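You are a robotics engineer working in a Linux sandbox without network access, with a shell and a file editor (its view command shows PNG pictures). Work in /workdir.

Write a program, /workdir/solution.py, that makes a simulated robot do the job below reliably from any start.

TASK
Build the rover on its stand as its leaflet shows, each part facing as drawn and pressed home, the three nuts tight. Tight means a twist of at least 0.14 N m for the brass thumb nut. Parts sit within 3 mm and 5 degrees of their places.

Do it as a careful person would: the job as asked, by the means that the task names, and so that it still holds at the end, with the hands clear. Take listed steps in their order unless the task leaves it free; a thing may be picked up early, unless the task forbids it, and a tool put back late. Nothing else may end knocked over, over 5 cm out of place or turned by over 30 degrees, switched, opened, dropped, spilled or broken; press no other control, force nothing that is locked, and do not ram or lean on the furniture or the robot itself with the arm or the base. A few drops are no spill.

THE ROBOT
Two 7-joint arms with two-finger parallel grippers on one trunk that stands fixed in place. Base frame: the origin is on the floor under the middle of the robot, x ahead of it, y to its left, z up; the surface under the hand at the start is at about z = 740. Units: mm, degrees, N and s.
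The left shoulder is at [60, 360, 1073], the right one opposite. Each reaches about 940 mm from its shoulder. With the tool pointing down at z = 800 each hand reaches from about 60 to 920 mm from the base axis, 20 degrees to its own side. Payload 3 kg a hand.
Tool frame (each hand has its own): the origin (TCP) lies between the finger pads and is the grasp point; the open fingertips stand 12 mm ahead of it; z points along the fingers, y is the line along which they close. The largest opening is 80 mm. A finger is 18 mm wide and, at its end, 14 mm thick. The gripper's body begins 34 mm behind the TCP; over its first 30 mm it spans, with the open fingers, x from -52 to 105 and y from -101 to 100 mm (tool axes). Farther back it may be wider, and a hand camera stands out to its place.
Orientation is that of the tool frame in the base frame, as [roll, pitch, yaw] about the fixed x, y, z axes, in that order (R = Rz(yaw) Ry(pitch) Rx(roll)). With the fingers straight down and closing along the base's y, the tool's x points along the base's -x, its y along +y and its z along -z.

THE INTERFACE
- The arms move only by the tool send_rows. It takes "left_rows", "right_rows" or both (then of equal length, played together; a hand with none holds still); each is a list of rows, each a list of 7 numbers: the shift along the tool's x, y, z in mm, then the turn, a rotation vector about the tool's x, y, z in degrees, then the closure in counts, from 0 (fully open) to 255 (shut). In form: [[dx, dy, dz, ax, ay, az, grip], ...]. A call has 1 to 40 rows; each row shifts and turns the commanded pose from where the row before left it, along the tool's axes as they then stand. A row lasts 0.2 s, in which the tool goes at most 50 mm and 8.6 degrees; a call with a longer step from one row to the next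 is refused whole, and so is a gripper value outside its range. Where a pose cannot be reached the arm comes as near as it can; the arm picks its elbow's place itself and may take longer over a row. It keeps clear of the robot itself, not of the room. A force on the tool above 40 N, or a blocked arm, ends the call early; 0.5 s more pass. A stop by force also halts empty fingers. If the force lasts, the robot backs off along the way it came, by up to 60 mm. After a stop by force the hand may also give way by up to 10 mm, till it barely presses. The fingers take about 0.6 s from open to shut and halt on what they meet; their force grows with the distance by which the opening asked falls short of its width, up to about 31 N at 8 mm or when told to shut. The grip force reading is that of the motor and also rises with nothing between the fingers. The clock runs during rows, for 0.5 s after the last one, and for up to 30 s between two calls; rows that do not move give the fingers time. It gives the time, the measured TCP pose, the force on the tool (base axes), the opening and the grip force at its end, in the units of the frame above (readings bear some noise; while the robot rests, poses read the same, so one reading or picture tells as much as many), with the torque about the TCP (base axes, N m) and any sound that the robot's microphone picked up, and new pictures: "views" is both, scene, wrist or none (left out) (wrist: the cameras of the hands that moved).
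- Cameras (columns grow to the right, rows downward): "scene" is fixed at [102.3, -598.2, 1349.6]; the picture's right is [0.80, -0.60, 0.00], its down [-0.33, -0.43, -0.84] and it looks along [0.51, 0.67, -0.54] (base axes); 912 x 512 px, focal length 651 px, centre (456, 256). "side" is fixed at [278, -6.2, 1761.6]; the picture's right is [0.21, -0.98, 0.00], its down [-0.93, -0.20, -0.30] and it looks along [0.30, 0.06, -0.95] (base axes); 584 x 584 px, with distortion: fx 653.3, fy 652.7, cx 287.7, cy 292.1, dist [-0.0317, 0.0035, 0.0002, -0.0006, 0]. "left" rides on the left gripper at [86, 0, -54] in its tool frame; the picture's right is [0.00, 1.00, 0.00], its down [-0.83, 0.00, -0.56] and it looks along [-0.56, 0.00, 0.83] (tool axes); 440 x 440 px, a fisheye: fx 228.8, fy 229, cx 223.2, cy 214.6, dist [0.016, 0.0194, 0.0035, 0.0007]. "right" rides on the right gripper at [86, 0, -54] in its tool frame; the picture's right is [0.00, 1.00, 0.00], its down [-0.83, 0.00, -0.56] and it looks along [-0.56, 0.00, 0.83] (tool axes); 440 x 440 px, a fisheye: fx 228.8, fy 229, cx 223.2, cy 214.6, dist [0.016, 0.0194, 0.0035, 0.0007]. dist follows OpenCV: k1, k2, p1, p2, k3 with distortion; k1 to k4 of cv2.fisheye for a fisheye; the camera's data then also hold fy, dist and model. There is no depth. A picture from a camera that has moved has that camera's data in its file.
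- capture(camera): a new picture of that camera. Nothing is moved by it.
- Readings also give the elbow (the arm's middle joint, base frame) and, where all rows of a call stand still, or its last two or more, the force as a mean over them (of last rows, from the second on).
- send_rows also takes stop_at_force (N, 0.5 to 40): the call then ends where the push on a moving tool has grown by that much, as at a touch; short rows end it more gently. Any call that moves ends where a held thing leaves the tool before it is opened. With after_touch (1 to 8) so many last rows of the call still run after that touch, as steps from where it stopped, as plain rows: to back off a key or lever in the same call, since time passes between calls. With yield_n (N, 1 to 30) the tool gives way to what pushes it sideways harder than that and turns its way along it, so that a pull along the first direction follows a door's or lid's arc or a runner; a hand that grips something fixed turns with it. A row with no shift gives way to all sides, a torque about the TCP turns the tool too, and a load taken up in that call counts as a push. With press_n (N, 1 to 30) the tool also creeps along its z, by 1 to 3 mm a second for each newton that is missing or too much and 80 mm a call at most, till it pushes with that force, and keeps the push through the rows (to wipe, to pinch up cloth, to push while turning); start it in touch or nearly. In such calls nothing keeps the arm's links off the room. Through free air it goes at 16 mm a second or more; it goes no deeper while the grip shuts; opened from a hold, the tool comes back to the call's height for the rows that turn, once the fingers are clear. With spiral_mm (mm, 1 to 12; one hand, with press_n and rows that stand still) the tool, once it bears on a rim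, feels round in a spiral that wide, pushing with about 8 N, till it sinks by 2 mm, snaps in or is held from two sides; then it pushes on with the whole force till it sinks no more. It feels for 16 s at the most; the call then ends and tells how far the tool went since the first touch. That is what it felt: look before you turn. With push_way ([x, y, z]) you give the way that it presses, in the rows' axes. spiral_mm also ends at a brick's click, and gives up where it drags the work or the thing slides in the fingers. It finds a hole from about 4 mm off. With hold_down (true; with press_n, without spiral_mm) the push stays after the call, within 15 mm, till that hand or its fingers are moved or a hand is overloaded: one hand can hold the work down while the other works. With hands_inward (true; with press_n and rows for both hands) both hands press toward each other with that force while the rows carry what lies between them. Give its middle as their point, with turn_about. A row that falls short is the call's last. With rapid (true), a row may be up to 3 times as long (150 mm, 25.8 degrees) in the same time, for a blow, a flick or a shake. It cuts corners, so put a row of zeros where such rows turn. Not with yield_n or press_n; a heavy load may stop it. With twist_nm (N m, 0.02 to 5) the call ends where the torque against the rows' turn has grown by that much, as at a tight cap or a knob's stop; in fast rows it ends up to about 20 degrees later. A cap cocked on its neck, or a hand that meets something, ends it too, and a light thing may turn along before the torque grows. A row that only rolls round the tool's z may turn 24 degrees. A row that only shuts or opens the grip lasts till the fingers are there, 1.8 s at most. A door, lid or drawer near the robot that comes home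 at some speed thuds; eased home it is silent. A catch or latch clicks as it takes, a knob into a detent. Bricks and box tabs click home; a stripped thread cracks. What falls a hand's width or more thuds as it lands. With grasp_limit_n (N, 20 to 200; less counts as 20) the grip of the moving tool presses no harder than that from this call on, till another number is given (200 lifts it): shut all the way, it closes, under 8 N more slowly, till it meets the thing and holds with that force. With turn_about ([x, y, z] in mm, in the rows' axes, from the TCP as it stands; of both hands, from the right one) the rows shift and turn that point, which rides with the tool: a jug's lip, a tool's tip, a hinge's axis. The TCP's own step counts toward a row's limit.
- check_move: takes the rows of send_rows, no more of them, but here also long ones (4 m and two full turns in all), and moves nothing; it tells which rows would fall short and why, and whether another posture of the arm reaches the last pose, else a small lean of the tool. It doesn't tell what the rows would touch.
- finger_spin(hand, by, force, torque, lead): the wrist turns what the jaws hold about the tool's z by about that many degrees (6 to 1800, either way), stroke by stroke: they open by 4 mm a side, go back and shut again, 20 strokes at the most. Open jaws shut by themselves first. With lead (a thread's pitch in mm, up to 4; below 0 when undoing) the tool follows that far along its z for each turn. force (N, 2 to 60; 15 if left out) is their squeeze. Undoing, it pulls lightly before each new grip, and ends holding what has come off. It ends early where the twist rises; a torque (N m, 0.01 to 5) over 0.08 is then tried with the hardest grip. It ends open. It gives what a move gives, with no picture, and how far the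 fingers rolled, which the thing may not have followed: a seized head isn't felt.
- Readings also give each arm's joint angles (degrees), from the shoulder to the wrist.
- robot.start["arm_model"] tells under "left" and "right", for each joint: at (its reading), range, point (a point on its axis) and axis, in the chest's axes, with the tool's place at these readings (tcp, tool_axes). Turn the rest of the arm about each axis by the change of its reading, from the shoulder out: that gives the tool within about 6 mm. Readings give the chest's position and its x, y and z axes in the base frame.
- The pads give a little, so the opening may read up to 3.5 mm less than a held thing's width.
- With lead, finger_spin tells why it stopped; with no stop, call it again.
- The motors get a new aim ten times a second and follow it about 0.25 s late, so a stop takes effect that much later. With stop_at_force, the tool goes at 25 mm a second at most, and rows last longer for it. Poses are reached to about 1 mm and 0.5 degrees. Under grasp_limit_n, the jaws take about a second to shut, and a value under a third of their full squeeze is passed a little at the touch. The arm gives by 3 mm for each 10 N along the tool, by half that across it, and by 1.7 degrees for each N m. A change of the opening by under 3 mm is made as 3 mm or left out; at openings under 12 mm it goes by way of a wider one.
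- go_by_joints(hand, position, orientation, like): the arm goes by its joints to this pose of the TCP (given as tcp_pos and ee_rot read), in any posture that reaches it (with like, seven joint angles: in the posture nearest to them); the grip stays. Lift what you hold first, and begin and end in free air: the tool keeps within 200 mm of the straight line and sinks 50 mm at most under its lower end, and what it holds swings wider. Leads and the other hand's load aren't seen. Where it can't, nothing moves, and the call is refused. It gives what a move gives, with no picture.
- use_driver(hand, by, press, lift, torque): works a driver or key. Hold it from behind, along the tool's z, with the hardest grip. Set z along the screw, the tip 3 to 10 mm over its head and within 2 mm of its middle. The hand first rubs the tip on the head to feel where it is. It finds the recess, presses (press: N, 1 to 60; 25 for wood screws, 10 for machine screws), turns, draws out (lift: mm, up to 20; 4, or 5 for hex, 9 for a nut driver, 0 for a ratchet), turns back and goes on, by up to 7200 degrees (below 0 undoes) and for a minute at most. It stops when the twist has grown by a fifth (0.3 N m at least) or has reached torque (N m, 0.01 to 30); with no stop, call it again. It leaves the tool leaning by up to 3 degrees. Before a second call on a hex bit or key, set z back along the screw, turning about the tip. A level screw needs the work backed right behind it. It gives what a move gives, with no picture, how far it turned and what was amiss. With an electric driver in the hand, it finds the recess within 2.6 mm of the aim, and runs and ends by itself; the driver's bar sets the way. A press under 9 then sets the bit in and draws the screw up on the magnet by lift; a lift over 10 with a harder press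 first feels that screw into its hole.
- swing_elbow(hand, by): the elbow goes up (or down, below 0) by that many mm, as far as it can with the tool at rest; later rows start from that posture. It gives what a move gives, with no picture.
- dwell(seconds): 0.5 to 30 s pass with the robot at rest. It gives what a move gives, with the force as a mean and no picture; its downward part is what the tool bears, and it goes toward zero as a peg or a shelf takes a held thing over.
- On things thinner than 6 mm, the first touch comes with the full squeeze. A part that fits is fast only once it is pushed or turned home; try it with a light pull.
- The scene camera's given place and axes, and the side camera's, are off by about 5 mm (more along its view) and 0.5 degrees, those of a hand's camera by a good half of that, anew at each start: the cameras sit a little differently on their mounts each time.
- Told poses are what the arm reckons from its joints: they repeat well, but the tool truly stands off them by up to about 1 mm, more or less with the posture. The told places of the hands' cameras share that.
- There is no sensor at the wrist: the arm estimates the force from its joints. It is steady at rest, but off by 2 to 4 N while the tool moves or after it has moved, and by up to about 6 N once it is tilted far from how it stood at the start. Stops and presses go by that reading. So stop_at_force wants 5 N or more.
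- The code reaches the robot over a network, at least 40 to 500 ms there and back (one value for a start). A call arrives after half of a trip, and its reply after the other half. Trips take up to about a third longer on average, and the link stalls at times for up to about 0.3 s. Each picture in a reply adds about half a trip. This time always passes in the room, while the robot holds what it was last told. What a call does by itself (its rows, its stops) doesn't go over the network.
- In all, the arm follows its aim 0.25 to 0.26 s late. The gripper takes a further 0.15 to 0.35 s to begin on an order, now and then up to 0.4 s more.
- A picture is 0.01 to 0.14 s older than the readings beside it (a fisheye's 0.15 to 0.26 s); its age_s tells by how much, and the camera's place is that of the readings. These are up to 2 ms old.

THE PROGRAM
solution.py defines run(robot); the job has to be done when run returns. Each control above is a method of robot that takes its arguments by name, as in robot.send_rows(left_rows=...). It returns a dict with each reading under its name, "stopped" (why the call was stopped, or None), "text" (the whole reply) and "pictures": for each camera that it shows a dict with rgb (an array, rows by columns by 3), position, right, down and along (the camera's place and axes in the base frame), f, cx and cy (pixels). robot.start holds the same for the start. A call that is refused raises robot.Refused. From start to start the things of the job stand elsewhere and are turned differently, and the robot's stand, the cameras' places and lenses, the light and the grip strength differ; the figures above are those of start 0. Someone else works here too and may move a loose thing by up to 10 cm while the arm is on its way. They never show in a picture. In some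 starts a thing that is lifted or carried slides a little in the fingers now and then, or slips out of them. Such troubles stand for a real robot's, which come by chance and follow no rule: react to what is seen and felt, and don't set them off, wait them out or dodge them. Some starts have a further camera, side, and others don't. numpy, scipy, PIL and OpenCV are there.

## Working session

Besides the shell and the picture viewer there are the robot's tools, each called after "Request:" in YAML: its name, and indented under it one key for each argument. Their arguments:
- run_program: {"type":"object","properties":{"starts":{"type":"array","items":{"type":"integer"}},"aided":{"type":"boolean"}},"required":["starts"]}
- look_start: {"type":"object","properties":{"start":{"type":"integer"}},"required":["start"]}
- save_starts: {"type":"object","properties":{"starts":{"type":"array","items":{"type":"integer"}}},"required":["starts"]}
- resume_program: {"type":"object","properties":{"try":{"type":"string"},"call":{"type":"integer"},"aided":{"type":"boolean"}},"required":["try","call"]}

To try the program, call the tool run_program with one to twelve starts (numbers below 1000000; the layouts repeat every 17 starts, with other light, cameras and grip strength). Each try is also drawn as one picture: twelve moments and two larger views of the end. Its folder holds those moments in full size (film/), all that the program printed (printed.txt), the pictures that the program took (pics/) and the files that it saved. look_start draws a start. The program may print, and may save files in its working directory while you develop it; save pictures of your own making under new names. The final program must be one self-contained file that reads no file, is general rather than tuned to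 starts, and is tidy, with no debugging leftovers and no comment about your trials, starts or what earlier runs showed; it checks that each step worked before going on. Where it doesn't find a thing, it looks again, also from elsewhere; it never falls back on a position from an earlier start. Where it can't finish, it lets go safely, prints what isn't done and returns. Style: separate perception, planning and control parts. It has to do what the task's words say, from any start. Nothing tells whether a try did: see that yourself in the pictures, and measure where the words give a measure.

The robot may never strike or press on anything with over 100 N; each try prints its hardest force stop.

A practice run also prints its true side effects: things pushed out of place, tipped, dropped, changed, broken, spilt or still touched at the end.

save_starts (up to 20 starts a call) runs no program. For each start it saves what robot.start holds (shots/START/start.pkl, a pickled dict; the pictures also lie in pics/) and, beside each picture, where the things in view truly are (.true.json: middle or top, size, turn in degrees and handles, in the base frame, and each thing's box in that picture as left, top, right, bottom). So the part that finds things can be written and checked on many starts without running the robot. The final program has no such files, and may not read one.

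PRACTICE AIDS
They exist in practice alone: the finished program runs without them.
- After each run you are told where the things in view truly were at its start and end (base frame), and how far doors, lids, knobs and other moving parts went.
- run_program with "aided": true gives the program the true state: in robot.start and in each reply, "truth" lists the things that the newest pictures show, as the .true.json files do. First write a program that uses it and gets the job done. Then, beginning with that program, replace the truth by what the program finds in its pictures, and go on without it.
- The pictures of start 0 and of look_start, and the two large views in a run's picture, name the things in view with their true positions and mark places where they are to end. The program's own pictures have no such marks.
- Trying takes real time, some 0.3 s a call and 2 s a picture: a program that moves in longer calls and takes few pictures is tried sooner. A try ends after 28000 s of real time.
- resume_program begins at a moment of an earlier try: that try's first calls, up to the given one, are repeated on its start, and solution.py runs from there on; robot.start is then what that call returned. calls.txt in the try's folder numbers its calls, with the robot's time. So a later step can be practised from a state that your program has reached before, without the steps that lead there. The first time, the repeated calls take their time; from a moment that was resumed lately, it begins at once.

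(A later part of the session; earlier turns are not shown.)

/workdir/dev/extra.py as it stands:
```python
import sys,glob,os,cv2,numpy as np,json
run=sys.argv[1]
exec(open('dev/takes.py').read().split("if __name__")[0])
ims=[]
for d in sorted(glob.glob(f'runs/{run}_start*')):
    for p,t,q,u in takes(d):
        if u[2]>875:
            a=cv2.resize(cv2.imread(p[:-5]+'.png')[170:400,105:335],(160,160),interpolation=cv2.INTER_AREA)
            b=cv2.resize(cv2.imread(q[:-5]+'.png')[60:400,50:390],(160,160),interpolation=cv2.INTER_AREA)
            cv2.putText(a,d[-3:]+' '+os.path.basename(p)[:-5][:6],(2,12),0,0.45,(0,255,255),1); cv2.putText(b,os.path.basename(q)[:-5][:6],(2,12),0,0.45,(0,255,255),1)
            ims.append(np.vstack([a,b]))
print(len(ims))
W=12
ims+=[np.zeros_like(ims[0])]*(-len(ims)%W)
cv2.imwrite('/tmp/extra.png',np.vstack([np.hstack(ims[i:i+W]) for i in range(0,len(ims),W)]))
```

Request:
run_program:
  starts: [227,228,229,230,231,232,233,234,235,236,237,238]

```text
start 227: the program ran to its end; ended at 1528 s after 1006 calls; force stops 0; side effects: none; picture: runs/025_start227/film.png
truly, at the start (base frame, mm): controller deck middle [741.0, 200.0, 750.0], turned -140.0 degrees; spacer sleeve middle [537.0, -214.0, 754.0], turned 58.0 degrees; spacer sleeve middle [800.0, 18.0, 754.0], turned -117.0 degrees; spacer sleeve middle [609.0, -167.0, 754.0], turned 175.0 degrees; yellow gear motor middle [598.0, 245.0, 751.0], turned 167.0 degrees; rover wheel middle [606.0, 95.0, 771.0], turned 0.0 degrees; battery middle [525.0, 78.0, 747.0], turned -114.0 degrees; blue gear motor middle [486.0, -283.0, 751.0], turned -24.0 degrees; rover wheel middle [606.0, -235.0, 771.0], turned -180.0 degrees; battery middle [542.0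, 232.0, 747.0], turned -116.0 degrees; brass thumb nut middle [463.0, 7.0, 748.0], turned -112.0 degrees; brass thumb nut middle [725.0, -261.0, 748.0], turned 8.0 degrees; brass thumb nut middle [903.0, -361.0, 748.0], turned -57.0 degrees; driver module middle [693.0, -198.0, 750.0], turned 85.0 degrees; radio module middle [715.0, -360.0, 760.0], turned -152.0 degrees; range sensor middle [683.0, 57.0, 754.0], turned 128.0 degrees
truly, at the end (base frame, mm): controller deck middle [696.0, -69.0, 808.0], turned -90.0 degrees; spacer sleeve middle [656.0, -29.0, 784.0], turned 127.0 degrees; spacer sleeve middle [657.0, -110.0, 784.0], turned -136.0 degrees; spacer sleeve middle [738.0, -70.0, 784.0], turned 168.0 degrees; yellow gear motor middle [724.0, -31.0, 781.0], turned -89.0 degrees; rover wheel middle [744.0, -6.0, 781.0], turned -180.0 degrees; battery middle [640.0, -70.0, 779.0], turned -90.0 degrees; blue gear motor middle [725.0, -107.0, 781.0], turned -89.0 degrees; rover wheel middle [745.0, -132.0, 781.0], turned -179.0 degrees; battery middle [672.0, -69.0, 779.0], turned -90.0 degrees; brass thumb nut middle [656.0, -29.0, 809.0], turned -170.0 degrees; brass thumb nut middle [738.0, -69.0, 809.0], turned 10.0 degrees; brass thumb nut middle [657.0, -111.0, 809.0], turned 0.0 degrees; driver module middle [708.0, -36.0, 812.0], turned -90.0 degrees; radio module middle [708.0, -102.0, 821.0], turned -89.0 degrees; range sensor middle [651.0, -69.0, 816.0], turned -90.0 degrees

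start 228: the program ran to its end; ended at 1706 s after 1034 calls; force stops 0; side effects: none; picture: runs/025_start228/film.png
truly, at the start (base frame, mm): controller deck middle [799.0, 138.0, 750.0], turned 176.0 degrees; spacer sleeve middle [573.0, -308.0, 754.0], turned -154.0 degrees; spacer sleeve middle [661.0, 245.0, 754.0], turned 59.0 degrees; spacer sleeve middle [818.0, -250.0, 754.0], turned 103.0 degrees; yellow gear motor middle [595.0, 236.0, 751.0], turned 102.0 degrees; rover wheel middle [656.0, 95.0, 771.0], turned 0.0 degrees; battery middle [594.0, 103.0, 747.0], turned -106.0 degrees; blue gear motor middle [548.0, -222.0, 751.0], turned -89.0 degrees; rover wheel middle [656.0, -235.0, 771.0], turned -180.0 degrees; battery middle [527.0, 54.0, 747.0], turned -116.0 degrees; brass thumb nut middle [639.0, -367.0, 748.0], turned 134.0 degrees; brass thumb nut middle [855.0, -216.0, 748.0], turned -12.0 degrees; brass thumb nut middle [743.0, -241.0, 748.0], turned 11.0 degrees; driver module middle [860.0, -157.0, 750.0], turned 156.0 degrees; radio module middle [906.0, -328.0, 760.0], turned -83.0 degrees; range sensor middle [620.0, -181.0, 754.0], turned 16.0 degrees
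truly, at the end (base frame, mm): controller deck middle [746.0, -70.0, 808.0], turned -90.0 degrees; spacer sleeve middle [706.0, -111.0, 784.0], turned 134.0 degrees; spacer sleeve middle [706.0, -29.0, 784.0], turned 42.0 degrees; spacer sleeve middle [788.0, -70.0, 784.0], turned 117.0 degrees; yellow gear motor middle [774.0, -31.0, 781.0], turned -90.0 degrees; rover wheel middle [793.0, -6.0, 781.0], turned -180.0 degrees; battery middle [722.0, -70.0, 779.0], turned -90.0 degrees; blue gear motor middle [774.0, -107.0, 781.0], turned -90.0 degrees; rover wheel middle [794.0, -132.0, 781.0], turned -180.0 degrees; battery middle [690.0, -70.0, 779.0], turned -90.0 degrees; brass thumb nut middle [706.0, -29.0, 809.0], turned -167.0 degrees; brass thumb nut middle [706.0, -111.0, 809.0], turned 64.0 degrees; brass thumb nut middle [788.0, -69.0, 809.0], turned 12.0 degrees; driver module middle [758.0, -37.0, 812.0], turned -90.0 degrees; radio module middle [758.0, -103.0, 821.0], turned -89.0 degrees; range sensor middle [701.0, -70.0, 816.0], turned -91.0 degrees

start 229: the program ran to its end; ended at 1526 s after 1003 calls; force stops 0; side effects: none; picture: runs/025_start229/film.png
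truly, at the start (base frame, mm): controller deck middle [720.0, 247.0, 750.0], turned 91.0 degrees; spacer sleeve middle [788.0, -67.0, 754.0], turned 44.0 degrees; spacer sleeve middle [500.0, 322.0, 754.0], turned 6.0 degrees; spacer sleeve middle [617.0, 141.0, 754.0], turned -35.0 degrees; yellow gear motor middle [760.0, 132.0, 751.0], turned -47.0 degrees; rover wheel middle [606.0, 195.0, 771.0], turned 0.0 degrees; battery middle [541.0, 301.0, 747.0], turned -113.0 degrees; blue gear motor middle [508.0, -47.0, 751.0], turned -156.0 degrees; rover wheel middle [606.0, -135.0, 771.0], turned -180.0 degrees; battery middle [501.0, 173.0, 747.0], turned -99.0 degrees; brass thumb nut middle [584.0, -212.0, 748.0], turned -29.0 degrees; brass thumb nut middle [525.0, -210.0, 748.0], turned 6.0 degrees; brass thumb nut middle [793.0, -249.0, 748.0], turned -159.0 degrees; driver module middle [497.0, 50.0, 750.0], turned 89.0 degrees; radio module middle [713.0, -163.0, 760.0], turned -112.0 degrees; range sensor middle [872.0, -250.0, 754.0], turned 41.0 degrees
truly, at the end (base frame, mm): controller deck middle [696.0, 31.0, 808.0], turned -90.0 degrees; spacer sleeve middle [656.0, 72.0, 784.0], turned 137.0 degrees; spacer sleeve middle [656.0, -11.0, 784.0], turned -95.0 degrees; spacer sleeve middle [738.0, 31.0, 784.0], turned -45.0 degrees; yellow gear motor middle [724.0, 69.0, 781.0], turned -89.0 degrees; rover wheel middle [743.0, 94.0, 781.0], turned -179.0 degrees; battery middle [640.0, 30.0, 779.0], turned -90.0 degrees; blue gear motor middle [724.0, -7.0, 781.0], turned -90.0 degrees; rover wheel middle [745.0, -32.0, 781.0], turned -180.0 degrees; battery middle [672.0, 31.0, 779.0], turned -90.0 degrees; brass thumb nut middle [656.0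, 71.0, 809.0], turned 11.0 degrees; brass thumb nut middle [656.0, -11.0, 809.0], turned 67.0 degrees; brass thumb nut middle [738.0, 31.0, 809.0], turned -133.0 degrees; driver module middle [708.0, 64.0, 812.0], turned -90.0 degrees; radio module middle [708.0, -2.0, 821.0], turned -90.0 degrees; range sensor middle [651.0, 31.0, 816.0], turned -90.0 degrees

start 230: the program ran to its end; ended at 1696 s after 1155 calls; force stops 0; side effects: none; picture: runs/025_start230/film.png
truly, at the start (base frame, mm): controller deck middle [825.0, 315.0, 750.0], turned 91.0 degrees; spacer sleeve middle [653.0, -211.0, 754.0], turned 83.0 degrees; spacer sleeve middle [736.0, 335.0, 754.0], turned -98.0 degrees; spacer sleeve middle [599.0, -74.0, 754.0], turned -107.0 degrees; yellow gear motor middle [828.0, 180.0, 751.0], turned 12.0 degrees; rover wheel middle [706.0, 195.0, 771.0], turned 0.0 degrees; battery middle [634.0, 282.0, 747.0], turned -103.0 degrees; blue gear motor middle [566.0, 134.0, 751.0], turned 161.0 degrees; rover wheel middle [706.0, -135.0, 771.0], turned -180.0 degrees; battery middle [585.0, 249.0, 747.0], turned -85.0 degrees; brass thumb nut middle [739.0, 126.0, 748.0], turned -150.0 degrees; brass thumb nut middle [630.0, -149.0, 748.0], turned 150.0 degrees; brass thumb nut middle [607.0, 25.0, 748.0], turned -137.0 degrees; driver module middle [879.0, 193.0, 750.0], turned -162.0 degrees; radio module middle [644.0, -78.0, 760.0], turned -45.0 degrees; range sensor middle [712.0, -62.0, 754.0], turned -113.0 degrees
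truly, at the end (base frame, mm): controller deck middle [797.0, 31.0, 808.0], turned -89.0 degrees; spacer sleeve middle [757.0, -10.0, 784.0], turned 134.0 degrees; spacer sleeve middle [839.0, 32.0, 784.0], turned 110.0 degrees; spacer sleeve middle [756.0, 71.0, 784.0], turned -132.0 degrees; yellow gear motor middle [824.0, 69.0, 781.0], turned -89.0 degrees; rover wheel middle [843.0, 94.0, 781.0], turned -179.0 degrees; battery middle [740.0, 30.0, 779.0], turned -89.0 degrees; blue gear motor middle [825.0, -7.0, 781.0], turned -89.0 degrees; rover wheel middle [845.0, -32.0, 781.0], turned 1.0 degrees; battery middle [772.0, 30.0, 779.0], turned -89.0 degrees; brass thumb nut middle [838.0, 31.0, 809.0], turned -63.0 degrees; brass thumb nut middle [757.0, -11.0, 809.0], turned -156.0 degrees; brass thumb nut middle [756.0, 71.0, 809.0], turned -180.0 degrees; driver module middle [808.0, 64.0, 812.0], turned -89.0 degrees; radio module middle [809.0, -2.0, 821.0], turned -89.0 degrees; range sensor middle [751.0, 31.0, 816.0], turned -89.0 degrees

start 231: the program ran to its end; ended at 1822 s after 1207 calls; force stops 0; side effects: none; picture: runs/025_start231/film.png
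truly, at the start (base frame, mm): controller deck middle [775.0, 157.0, 750.0], turned -67.0 degrees; spacer sleeve middle [595.0, -119.0, 754.0], turned -53.0 degrees; spacer sleeve middle [518.0, -203.0, 754.0], turned 86.0 degrees; spacer sleeve middle [644.0, -270.0, 754.0], turned 118.0 degrees; yellow gear motor middle [552.0, 149.0, 751.0], turned 178.0 degrees; rover wheel middle [656.0, 145.0, 771.0], turned 0.0 degrees; battery middle [630.0, 202.0, 747.0], turned -87.0 degrees; blue gear motor middle [729.0, -130.0, 751.0], turned -99.0 degrees; rover wheel middle [656.0, -185.0, 771.0], turned -180.0 degrees; battery middle [592.0, 275.0, 747.0], turned -104.0 degrees; brass thumb nut middle [517.0, 25.0, 748.0], turned -144.0 degrees; brass thumb nut middle [500.0, -50.0, 748.0], turned 61.0 degrees; brass thumb nut middle [549.0, -59.0, 748.0], turned 89.0 degrees; driver module middle [647.0, 88.0, 750.0], turned 85.0 degrees; radio module middle [736.0, -248.0, 760.0], turned 146.0 degrees; range sensor middle [824.0, -247.0, 754.0], turned -16.0 degrees
truly, at the end (base frame, mm): controller deck middle [746.0, -20.0, 808.0], turned -90.0 degrees; spacer sleeve middle [707.0, 21.0, 784.0], turned -76.0 degrees; spacer sleeve middle [707.0, -61.0, 784.0], turned -38.0 degrees; spacer sleeve middle [788.0, -19.0, 784.0], turned 67.0 degrees; yellow gear motor middle [774.0, 19.0, 781.0], turned -89.0 degrees; rover wheel middle [794.0, 44.0, 781.0], turned 2.0 degrees; battery middle [690.0, -20.0, 779.0], turned -90.0 degrees; blue gear motor middle [775.0, -57.0, 781.0], turned -90.0 degrees; rover wheel middle [795.0, -82.0, 781.0], turned 180.0 degrees; battery middle [722.0, -20.0, 779.0], turned -89.0 degrees; brass thumb nut middle [788.0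, -19.0, 809.0], turned 112.0 degrees; brass thumb nut middle [707.0, -61.0, 809.0], turned -15.0 degrees; brass thumb nut middle [706.0, 21.0, 809.0], turned 72.0 degrees; driver module middle [758.0, 13.0, 812.0], turned -90.0 degrees; radio module middle [758.0, -53.0, 821.0], turned -90.0 degrees; range sensor middle [701.0, -20.0, 816.0], turned -90.0 degrees

start 232: the program ran to its end; ended at 1611 s after 949 calls; force stops 0; side effects: none; picture: runs/025_start232/film.png
truly, at the start (base frame, mm): controller deck middle [749.0, 146.0, 750.0], turned 0.0 degrees; spacer sleeve middle [517.0, 177.0, 754.0], turned 7.0 degrees; spacer sleeve middle [461.0, 96.0, 754.0], turned -178.0 degrees; spacer sleeve middle [511.0, -294.0, 754.0], turned 7.0 degrees; yellow gear motor middle [643.0, 197.0, 751.0], turned -135.0 degrees; rover wheel middle [606.0, 95.0, 771.0], turned 0.0 degrees; battery middle [520.0, 57.0, 747.0], turned -122.0 degrees; blue gear motor middle [552.0, -374.0, 751.0], turned -13.0 degrees; rover wheel middle [606.0, -235.0, 771.0], turned -180.0 degrees; battery middle [467.0, 203.0, 747.0], turned -73.0 degrees; brass thumb nut middle [543.0, -122.0, 748.0], turned -100.0 degrees; brass thumb nut middle [628.0, -171.0, 748.0], turned -58.0 degrees; brass thumb nut middle [688.0, -220.0, 748.0], turned -72.0 degrees; driver module middle [519.0, -10.0, 750.0], turned 43.0 degrees; radio module middle [529.0, -221.0, 760.0], turned -148.0 degrees; range sensor middle [631.0, -326.0, 754.0], turned -116.0 degrees
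truly, at the end (base frame, mm): controller deck middle [696.0, -69.0, 808.0], turned -90.0 degrees; spacer sleeve middle [657.0, -111.0, 784.0], turned -45.0 degrees; spacer sleeve middle [656.0, -29.0, 784.0], turned 112.0 degrees; spacer sleeve middle [738.0, -69.0, 784.0], turned 30.0 degrees; yellow gear motor middle [724.0, -31.0, 781.0], turned -90.0 degrees; rover wheel middle [744.0, -6.0, 781.0], turned 1.0 degrees; battery middle [640.0, -70.0, 779.0], turned -89.0 degrees; blue gear motor middle [724.0, -107.0, 781.0], turned -89.0 degrees; rover wheel middle [745.0, -132.0, 781.0], turned 1.0 degrees; battery middle [672.0, -70.0, 780.0], turned -89.0 degrees; brass thumb nut middle [656.0, -29.0, 809.0], turned -165.0 degrees; brass thumb nut middle [656.0, -111.0, 809.0], turned -18.0 degrees; brass thumb nut middle [738.0, -69.0, 809.0], turned -80.0 degrees; driver module middle [708.0, -36.0, 812.0], turned -89.0 degrees; radio module middle [708.0, -102.0, 821.0], turned -89.0 degrees; range sensor middle [651.0, -69.0, 816.0], turned -90.0 degrees

start 233: the program ran to its end; ended at 1947 s after 1190 calls; force stops 0; side effects: none; picture: runs/025_start233/film.png
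truly, at the start (base frame, mm): controller deck middle [829.0, 130.0, 750.0], turned -81.0 degrees; spacer sleeve middle [562.0, -247.0, 754.0], turned 166.0 degrees; spacer sleeve middle [749.0, -164.0, 754.0], turned -21.0 degrees; spacer sleeve middle [583.0, -11.0, 754.0], turned -109.0 degrees; yellow gear motor middle [629.0, -98.0, 751.0], turned -176.0 degrees; rover wheel middle [706.0, 95.0, 771.0], turned 0.0 degrees; battery middle [572.0, 102.0, 747.0], turned -57.0 degrees; blue gear motor middle [793.0, -348.0, 751.0], turned -164.0 degrees; rover wheel middle [706.0, -235.0, 771.0], turned -180.0 degrees; battery middle [682.0, 235.0, 747.0], turned -106.0 degrees; brass thumb nut middle [612.0, -275.0, 748.0], turned 110.0 degrees; brass thumb nut middle [628.0, 103.0, 748.0], turned 83.0 degrees; brass thumb nut middle [890.0, -276.0, 748.0], turned 136.0 degrees; driver module middle [766.0, -276.0, 750.0], turned -128.0 degrees; radio module middle [798.0, -192.0, 760.0], turned -111.0 degrees; range sensor middle [851.0, -180.0, 754.0], turned -81.0 degrees
truly, at the end (base frame, mm): controller deck middle [796.0, -69.0, 808.0], turned -90.0 degrees; spacer sleeve middle [756.0, -28.0, 784.0], turned -135.0 degrees; spacer sleeve middle [757.0, -110.0, 784.0], turned -36.0 degrees; spacer sleeve middle [838.0, -69.0, 784.0], turned 8.0 degrees; yellow gear motor middle [824.0, -31.0, 781.0], turned -89.0 degrees; rover wheel middle [843.0, -6.0, 781.0], turned -179.0 degrees; battery middle [740.0, -70.0, 780.0], turned -89.0 degrees; blue gear motor middle [824.0, -107.0, 781.0], turned -89.0 degrees; rover wheel middle [845.0, -132.0, 781.0], turned 1.0 degrees; battery middle [772.0, -69.0, 779.0], turned -89.0 degrees; brass thumb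 nut middle [838.0, -69.0, 809.0], turned 51.0 degrees; brass thumb nut middle [756.0, -29.0, 809.0], turned 130.0 degrees; brass thumb nut middle [756.0, -111.0, 809.0], turned -123.0 degrees; driver module middle [808.0, -36.0, 812.0], turned -90.0 degrees; radio module middle [808.0, -102.0, 821.0], turned -90.0 degrees; range sensor middle [751.0, -69.0, 816.0], turned -90.0 degrees

start 234: the program ran to its end; ended at 1494 s after 986 calls; force stops 0; side effects: none; picture: runs/025_start234/film.png
truly, at the start (base frame, mm): controller deck middle [722.0, 299.0, 750.0], turned -37.0 degrees; spacer sleeve middle [591.0, -221.0, 754.0], turned -106.0 degrees; spacer sleeve middle [789.0, 9.0, 754.0], turned 161.0 degrees; spacer sleeve middle [500.0, -71.0, 754.0], turned 106.0 degrees; yellow gear motor middle [691.0, 149.0, 751.0], turned 109.0 degrees; rover wheel middle [606.0, 195.0, 771.0], turned 0.0 degrees; battery middle [540.0, 153.0, 747.0], turned -84.0 degrees; blue gear motor middle [458.0, 60.0, 751.0], turned -21.0 degrees; rover wheel middle [606.0, -135.0, 771.0], turned -180.0 degrees; battery middle [509.0, 225.0, 747.0], turned -65.0 degrees; brass thumb nut middle [731.0, -126.0, 748.0], turned 90.0 degrees; brass thumb nut middle [673.0, -219.0, 748.0], turned 46.0 degrees; brass thumb nut middle [665.0, -171.0, 748.0], turned -91.0 degrees; driver module middle [801.0, -77.0, 750.0], turned 100.0 degrees; radio module middle [828.0, -254.0, 760.0], turned -40.0 degrees; range sensor middle [764.0, -178.0, 754.0], turned -17.0 degrees
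truly, at the end (base frame, mm): controller deck middle [696.0, 31.0, 808.0], turned -90.0 degrees; spacer sleeve middle [655.0, 72.0, 784.0], turned -57.0 degrees; spacer sleeve middle [656.0, -11.0, 784.0], turned 88.0 degrees; spacer sleeve middle [738.0, 31.0, 784.0], turned 122.0 degrees; yellow gear motor middle [724.0, 69.0, 781.0], turned -90.0 degrees; rover wheel middle [744.0, 94.0, 781.0], turned -180.0 degrees; battery middle [640.0, 30.0, 779.0], turned -90.0 degrees; blue gear motor middle [725.0, -7.0, 781.0], turned -90.0 degrees; rover wheel middle [745.0, -32.0, 781.0], turned -180.0 degrees; battery middle [672.0, 30.0, 779.0], turned -90.0 degrees; brass thumb nut middle [738.0, 31.0, 809.0], turned 96.0 degrees; brass thumb nut middle [656.0, 71.0, 809.0], turned 52.0 degrees; brass thumb nut middle [657.0, -11.0, 809.0], turned -116.0 degrees; driver module middle [708.0, 64.0, 812.0], turned -90.0 degrees; radio module middle [708.0, -2.0, 821.0], turned -90.0 degrees; range sensor middle [651.0, 31.0, 816.0], turned -90.0 degrees

start 235: the program ran to its end; ended at 1564 s after 1062 calls; force stops 0; side effects: none; picture: runs/025_start235/film.png
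truly, at the start (base frame, mm): controller deck middle [725.0, 207.0, 750.0], turned 160.0 degrees; spacer sleeve middle [539.0, 26.0, 754.0], turned -2.0 degrees; spacer sleeve middle [590.0, -328.0, 754.0], turned 111.0 degrees; spacer sleeve middle [468.0, -196.0, 754.0], turned 44.0 degrees; yellow gear motor middle [508.0, -40.0, 751.0], turned 179.0 degrees; rover wheel middle [606.0, 95.0, 771.0], turned 0.0 degrees; battery middle [562.0, 176.0, 747.0], turned -67.0 degrees; blue gear motor middle [561.0, -164.0, 751.0], turned 169.0 degrees; rover wheel middle [606.0, -235.0, 771.0], turned -180.0 degrees; battery middle [500.0, 213.0, 747.0], turned -73.0 degrees; brass thumb nut middle [508.0, -254.0, 748.0], turned 169.0 degrees; brass thumb nut middle [796.0, -240.0, 748.0], turned -69.0 degrees; brass thumb nut middle [633.0, -190.0, 748.0], turned -133.0 degrees; driver module middle [684.0, 52.0, 750.0], turned -30.0 degrees; radio module middle [702.0, -324.0, 760.0], turned -53.0 degrees; range sensor middle [753.0, -245.0, 754.0], turned 93.0 degrees
truly, at the end (base frame, mm): controller deck middle [696.0, -69.0, 808.0], turned -89.0 degrees; spacer sleeve middle [738.0, -69.0, 784.0], turned -20.0 degrees; spacer sleeve middle [655.0, -29.0, 784.0], turned 171.0 degrees; spacer sleeve middle [656.0, -111.0, 784.0], turned 79.0 degrees; yellow gear motor middle [724.0, -31.0, 781.0], turned -89.0 degrees; rover wheel middle [744.0, -6.0, 781.0], turned -180.0 degrees; battery middle [640.0, -70.0, 779.0], turned -89.0 degrees; blue gear motor middle [725.0, -107.0, 781.0], turned -90.0 degrees; rover wheel middle [745.0, -132.0, 781.0], turned -180.0 degrees; battery middle [672.0, -70.0, 779.0], turned -89.0 degrees; brass thumb nut middle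 [657.0, -111.0, 809.0], turned -123.0 degrees; brass thumb nut middle [656.0, -29.0, 809.0], turned 6.0 degrees; brass thumb nut middle [738.0, -69.0, 809.0], turned 172.0 degrees; driver module middle [708.0, -36.0, 812.0], turned -90.0 degrees; radio module middle [709.0, -102.0, 821.0], turned -88.0 degrees; range sensor middle [651.0, -70.0, 816.0], turned -89.0 degrees

start 236: the program ran to its end; ended at 1594 s after 1002 calls; force stops 0; side effects: none; picture: runs/025_start236/film.png
truly, at the start (base frame, mm): controller deck middle [728.0, 73.0, 750.0], turned 3.0 degrees; spacer sleeve middle [585.0, -165.0, 754.0], turned 140.0 degrees; spacer sleeve middle [723.0, 167.0, 754.0], turned -151.0 degrees; spacer sleeve middle [482.0, -146.0, 754.0], turned -47.0 degrees; yellow gear motor middle [482.0, 244.0, 751.0], turned 69.0 degrees; rover wheel middle [606.0, 95.0, 771.0], turned 0.0 degrees; battery middle [620.0, 242.0, 747.0], turned -124.0 degrees; blue gear motor middle [708.0, -307.0, 751.0], turned 45.0 degrees; rover wheel middle [606.0, -235.0, 771.0], turned -180.0 degrees; battery middle [545.0, 177.0, 747.0], turned -130.0 degrees; brass thumb nut middle [788.0, -200.0, 748.0], turned 97.0 degrees; brass thumb nut middle [556.0, -344.0, 748.0], turned -106.0 degrees; brass thumb nut middle [533.0, -239.0, 748.0], turned 69.0 degrees; driver module middle [476.0, -89.0, 750.0], turned 64.0 degrees; radio module middle [530.0, -178.0, 760.0], turned -124.0 degrees; range sensor middle [578.0, -288.0, 754.0], turned -156.0 degrees
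truly, at the end (base frame, mm): controller deck middle [696.0, -69.0, 808.0], turned -90.0 degrees; spacer sleeve middle [739.0, -69.0, 784.0], turned 126.0 degrees; spacer sleeve middle [656.0, -29.0, 784.0], turned -178.0 degrees; spacer sleeve middle [657.0, -111.0, 784.0], turned -64.0 degrees; yellow gear motor middle [724.0, -31.0, 781.0], turned -90.0 degrees; rover wheel middle [744.0, -6.0, 781.0], turned -180.0 degrees; battery middle [640.0, -70.0, 779.0], turned -90.0 degrees; blue gear motor middle [724.0, -107.0, 781.0], turned -90.0 degrees; rover wheel middle [744.0, -132.0, 781.0], turned 179.0 degrees; battery middle [672.0, -70.0, 780.0], turned -90.0 degrees; brass thumb nut middle [738.0, -69.0, 809.0], turned -178.0 degrees; brass thumb nut middle [656.0, -29.0, 809.0], turned -66.0 degrees; brass thumb nut middle [656.0, -111.0, 809.0], turned 139.0 degrees; driver module middle [708.0, -36.0, 812.0], turned -90.0 degrees; radio module middle [708.0, -103.0, 821.0], turned -90.0 degrees; range sensor middle [651.0, -69.0, 816.0], turned -90.0 degrees

start 237: the program ran to its end; ended at 2126 s after 1212 calls; force stops 0; side effects: none; picture: runs/025_start237/film.png
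truly, at the start (base frame, mm): controller deck middle [744.0, 257.0, 750.0], turned -91.0 degrees; spacer sleeve middle [448.0, -89.0, 754.0], turned -75.0 degrees; spacer sleeve middle [667.0, -119.0, 754.0], turned 112.0 degrees; spacer sleeve middle [600.0, -62.0, 754.0], turned 107.0 degrees; yellow gear motor middle [686.0, 356.0, 751.0], turned -101.0 degrees; rover wheel middle [606.0, 195.0, 771.0], turned 0.0 degrees; battery middle [578.0, 321.0, 747.0], turned -85.0 degrees; blue gear motor middle [735.0, -175.0, 751.0], turned -51.0 degrees; rover wheel middle [606.0, -135.0, 771.0], turned -180.0 degrees; battery middle [517.0, 320.0, 747.0], turned -82.0 degrees; brass thumb nut middle [591.0, 140.0, 748.0], turned 161.0 degrees; brass thumb nut middle [734.0, -103.0, 748.0], turned 87.0 degrees; brass thumb nut middle [642.0, -201.0, 748.0], turned 174.0 degrees; driver module middle [522.0, -17.0, 750.0], turned 39.0 degrees; radio module middle [536.0, -227.0, 760.0], turned 166.0 degrees; range sensor middle [857.0, -185.0, 754.0], turned -70.0 degrees
truly, at the end (base frame, mm): controller deck middle [696.0, 31.0, 808.0], turned -89.0 degrees; spacer sleeve middle [656.0, -10.0, 784.0], turned -96.0 degrees; spacer sleeve middle [656.0, 72.0, 784.0], turned 150.0 degrees; spacer sleeve middle [738.0, 31.0, 784.0], turned 143.0 degrees; yellow gear motor middle [724.0, 69.0, 781.0], turned -90.0 degrees; rover wheel middle [744.0, 94.0, 781.0], turned -180.0 degrees; battery middle [672.0, 31.0, 779.0], turned -90.0 degrees; blue gear motor middle [724.0, -7.0, 781.0], turned -90.0 degrees; rover wheel middle [744.0, -32.0, 781.0], turned 180.0 degrees; battery middle [640.0, 30.0, 779.0], turned -89.0 degrees; brass thumb nut middle [656.0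, -10.0, 809.0], turned -37.0 degrees; brass thumb nut middle [656.0, 72.0, 809.0], turned 110.0 degrees; brass thumb nut middle [738.0, 31.0, 809.0], turned 153.0 degrees; driver module middle [708.0, 64.0, 812.0], turned -89.0 degrees; radio module middle [709.0, -2.0, 821.0], turned -90.0 degrees; range sensor middle [651.0, 30.0, 816.0], turned -89.0 degrees

start 238: the program ran to its end; ended at 1493 s after 1001 calls; force stops 0; side effects: none; picture: runs/025_start238/film.png
truly, at the start (base frame, mm): controller deck middle [740.0, 272.0, 750.0], turned -91.0 degrees; spacer sleeve middle [620.0, -192.0, 754.0], turned -126.0 degrees; spacer sleeve middle [525.0, 17.0, 754.0], turned -173.0 degrees; spacer sleeve middle [548.0, 172.0, 754.0], turned 18.0 degrees; yellow gear motor middle [613.0, 308.0, 751.0], turned 98.0 degrees; rover wheel middle [606.0, 195.0, 771.0], turned 0.0 degrees; battery middle [539.0, 302.0, 747.0], turned -74.0 degrees; blue gear motor middle [493.0, -108.0, 751.0], turned -42.0 degrees; rover wheel middle [606.0, -135.0, 771.0], turned -180.0 degrees; battery middle [475.0, 159.0, 747.0], turned -117.0 degrees; brass thumb nut middle [751.0, -111.0, 748.0], turned -59.0 degrees; brass thumb nut middle [491.0, -251.0, 748.0], turned 114.0 degrees; brass thumb nut middle [685.0, -128.0, 748.0], turned -168.0 degrees; driver module middle [757.0, -258.0, 750.0], turned -96.0 degrees; radio module middle [574.0, -77.0, 760.0], turned 115.0 degrees; range sensor middle [518.0, 90.0, 754.0], turned -136.0 degrees
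truly, at the end (base frame, mm): controller deck middle [696.0, 31.0, 808.0], turned -89.0 degrees; spacer sleeve middle [656.0, 71.0, 784.0], turned -108.0 degrees; spacer sleeve middle [738.0, 31.0, 784.0], turned -163.0 degrees; spacer sleeve middle [657.0, -11.0, 784.0], turned 43.0 degrees; yellow gear motor middle [724.0, 69.0, 781.0], turned -90.0 degrees; rover wheel middle [744.0, 94.0, 781.0], turned -180.0 degrees; battery middle [672.0, 30.0, 779.0], turned -90.0 degrees; blue gear motor middle [725.0, -7.0, 781.0], turned -90.0 degrees; rover wheel middle [745.0, -32.0, 781.0], turned 0.0 degrees; battery middle [640.0, 30.0, 780.0], turned -89.0 degrees; brass thumb nut middle [656.0, 71.0, 809.0], turned 52.0 degrees; brass thumb nut middle [657.0, -11.0, 809.0], turned 168.0 degrees; brass thumb nut middle [738.0, 31.0, 809.0], turned -125.0 degrees; driver module middle [708.0, 64.0, 812.0], turned -90.0 degrees; radio module middle [709.0, -2.0, 821.0], turned -89.0 degrees; range sensor middle [651.0, 30.0, 816.0], turned -89.0 degrees
```

```bash
cd /workdir; wc -c runs/025_start*/printed.txt | tail -1; python3 dev/takes.py 025 | tr '\n' ' '; python3 dev/extra.py 025; python3 dev/hubs.py 025 "{227:(680,-70),228:(730,-70),229:(680,30),230:(780,30),231:(730,-20),232:(680,-70),233:(780,-70),234:(680,30),235:(680,-70),236:(680,-70),237:(680,30),238:(680,30)}"; python3 - <<'E'
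import glob,os,cv2,numpy as np
ims=[]
for d in sorted(glob.glob('runs/025_start*')):
    p=sorted(glob.glob(d+'/pics/*.png'),key=lambda p:int(os.path.basename(p).split('_')[0]))[-4]
    im=cv2.imread(p)[40:360,60:380].copy(); cv2.putText(im,d[-3:],(3,14),0,0.5,(0,255,255),1); ims.append(im)
cv2.imwrite('/tmp/m.png',np.vstack([np.hstack(ims[:6]),np.hstack(ims[6:]),cv2.imread('/tmp/hubs.png')]))
E
```

```text
0 total
runs/025_start227 18 runs/025_start228 21 runs/025_start229 18 runs/025_start230 21 runs/025_start231 22 runs/025_start232 17 runs/025_start233 21 runs/025_start234 18 runs/025_start235 20 runs/025_start236 19 runs/025_start237 22 runs/025_start238 19 29
```

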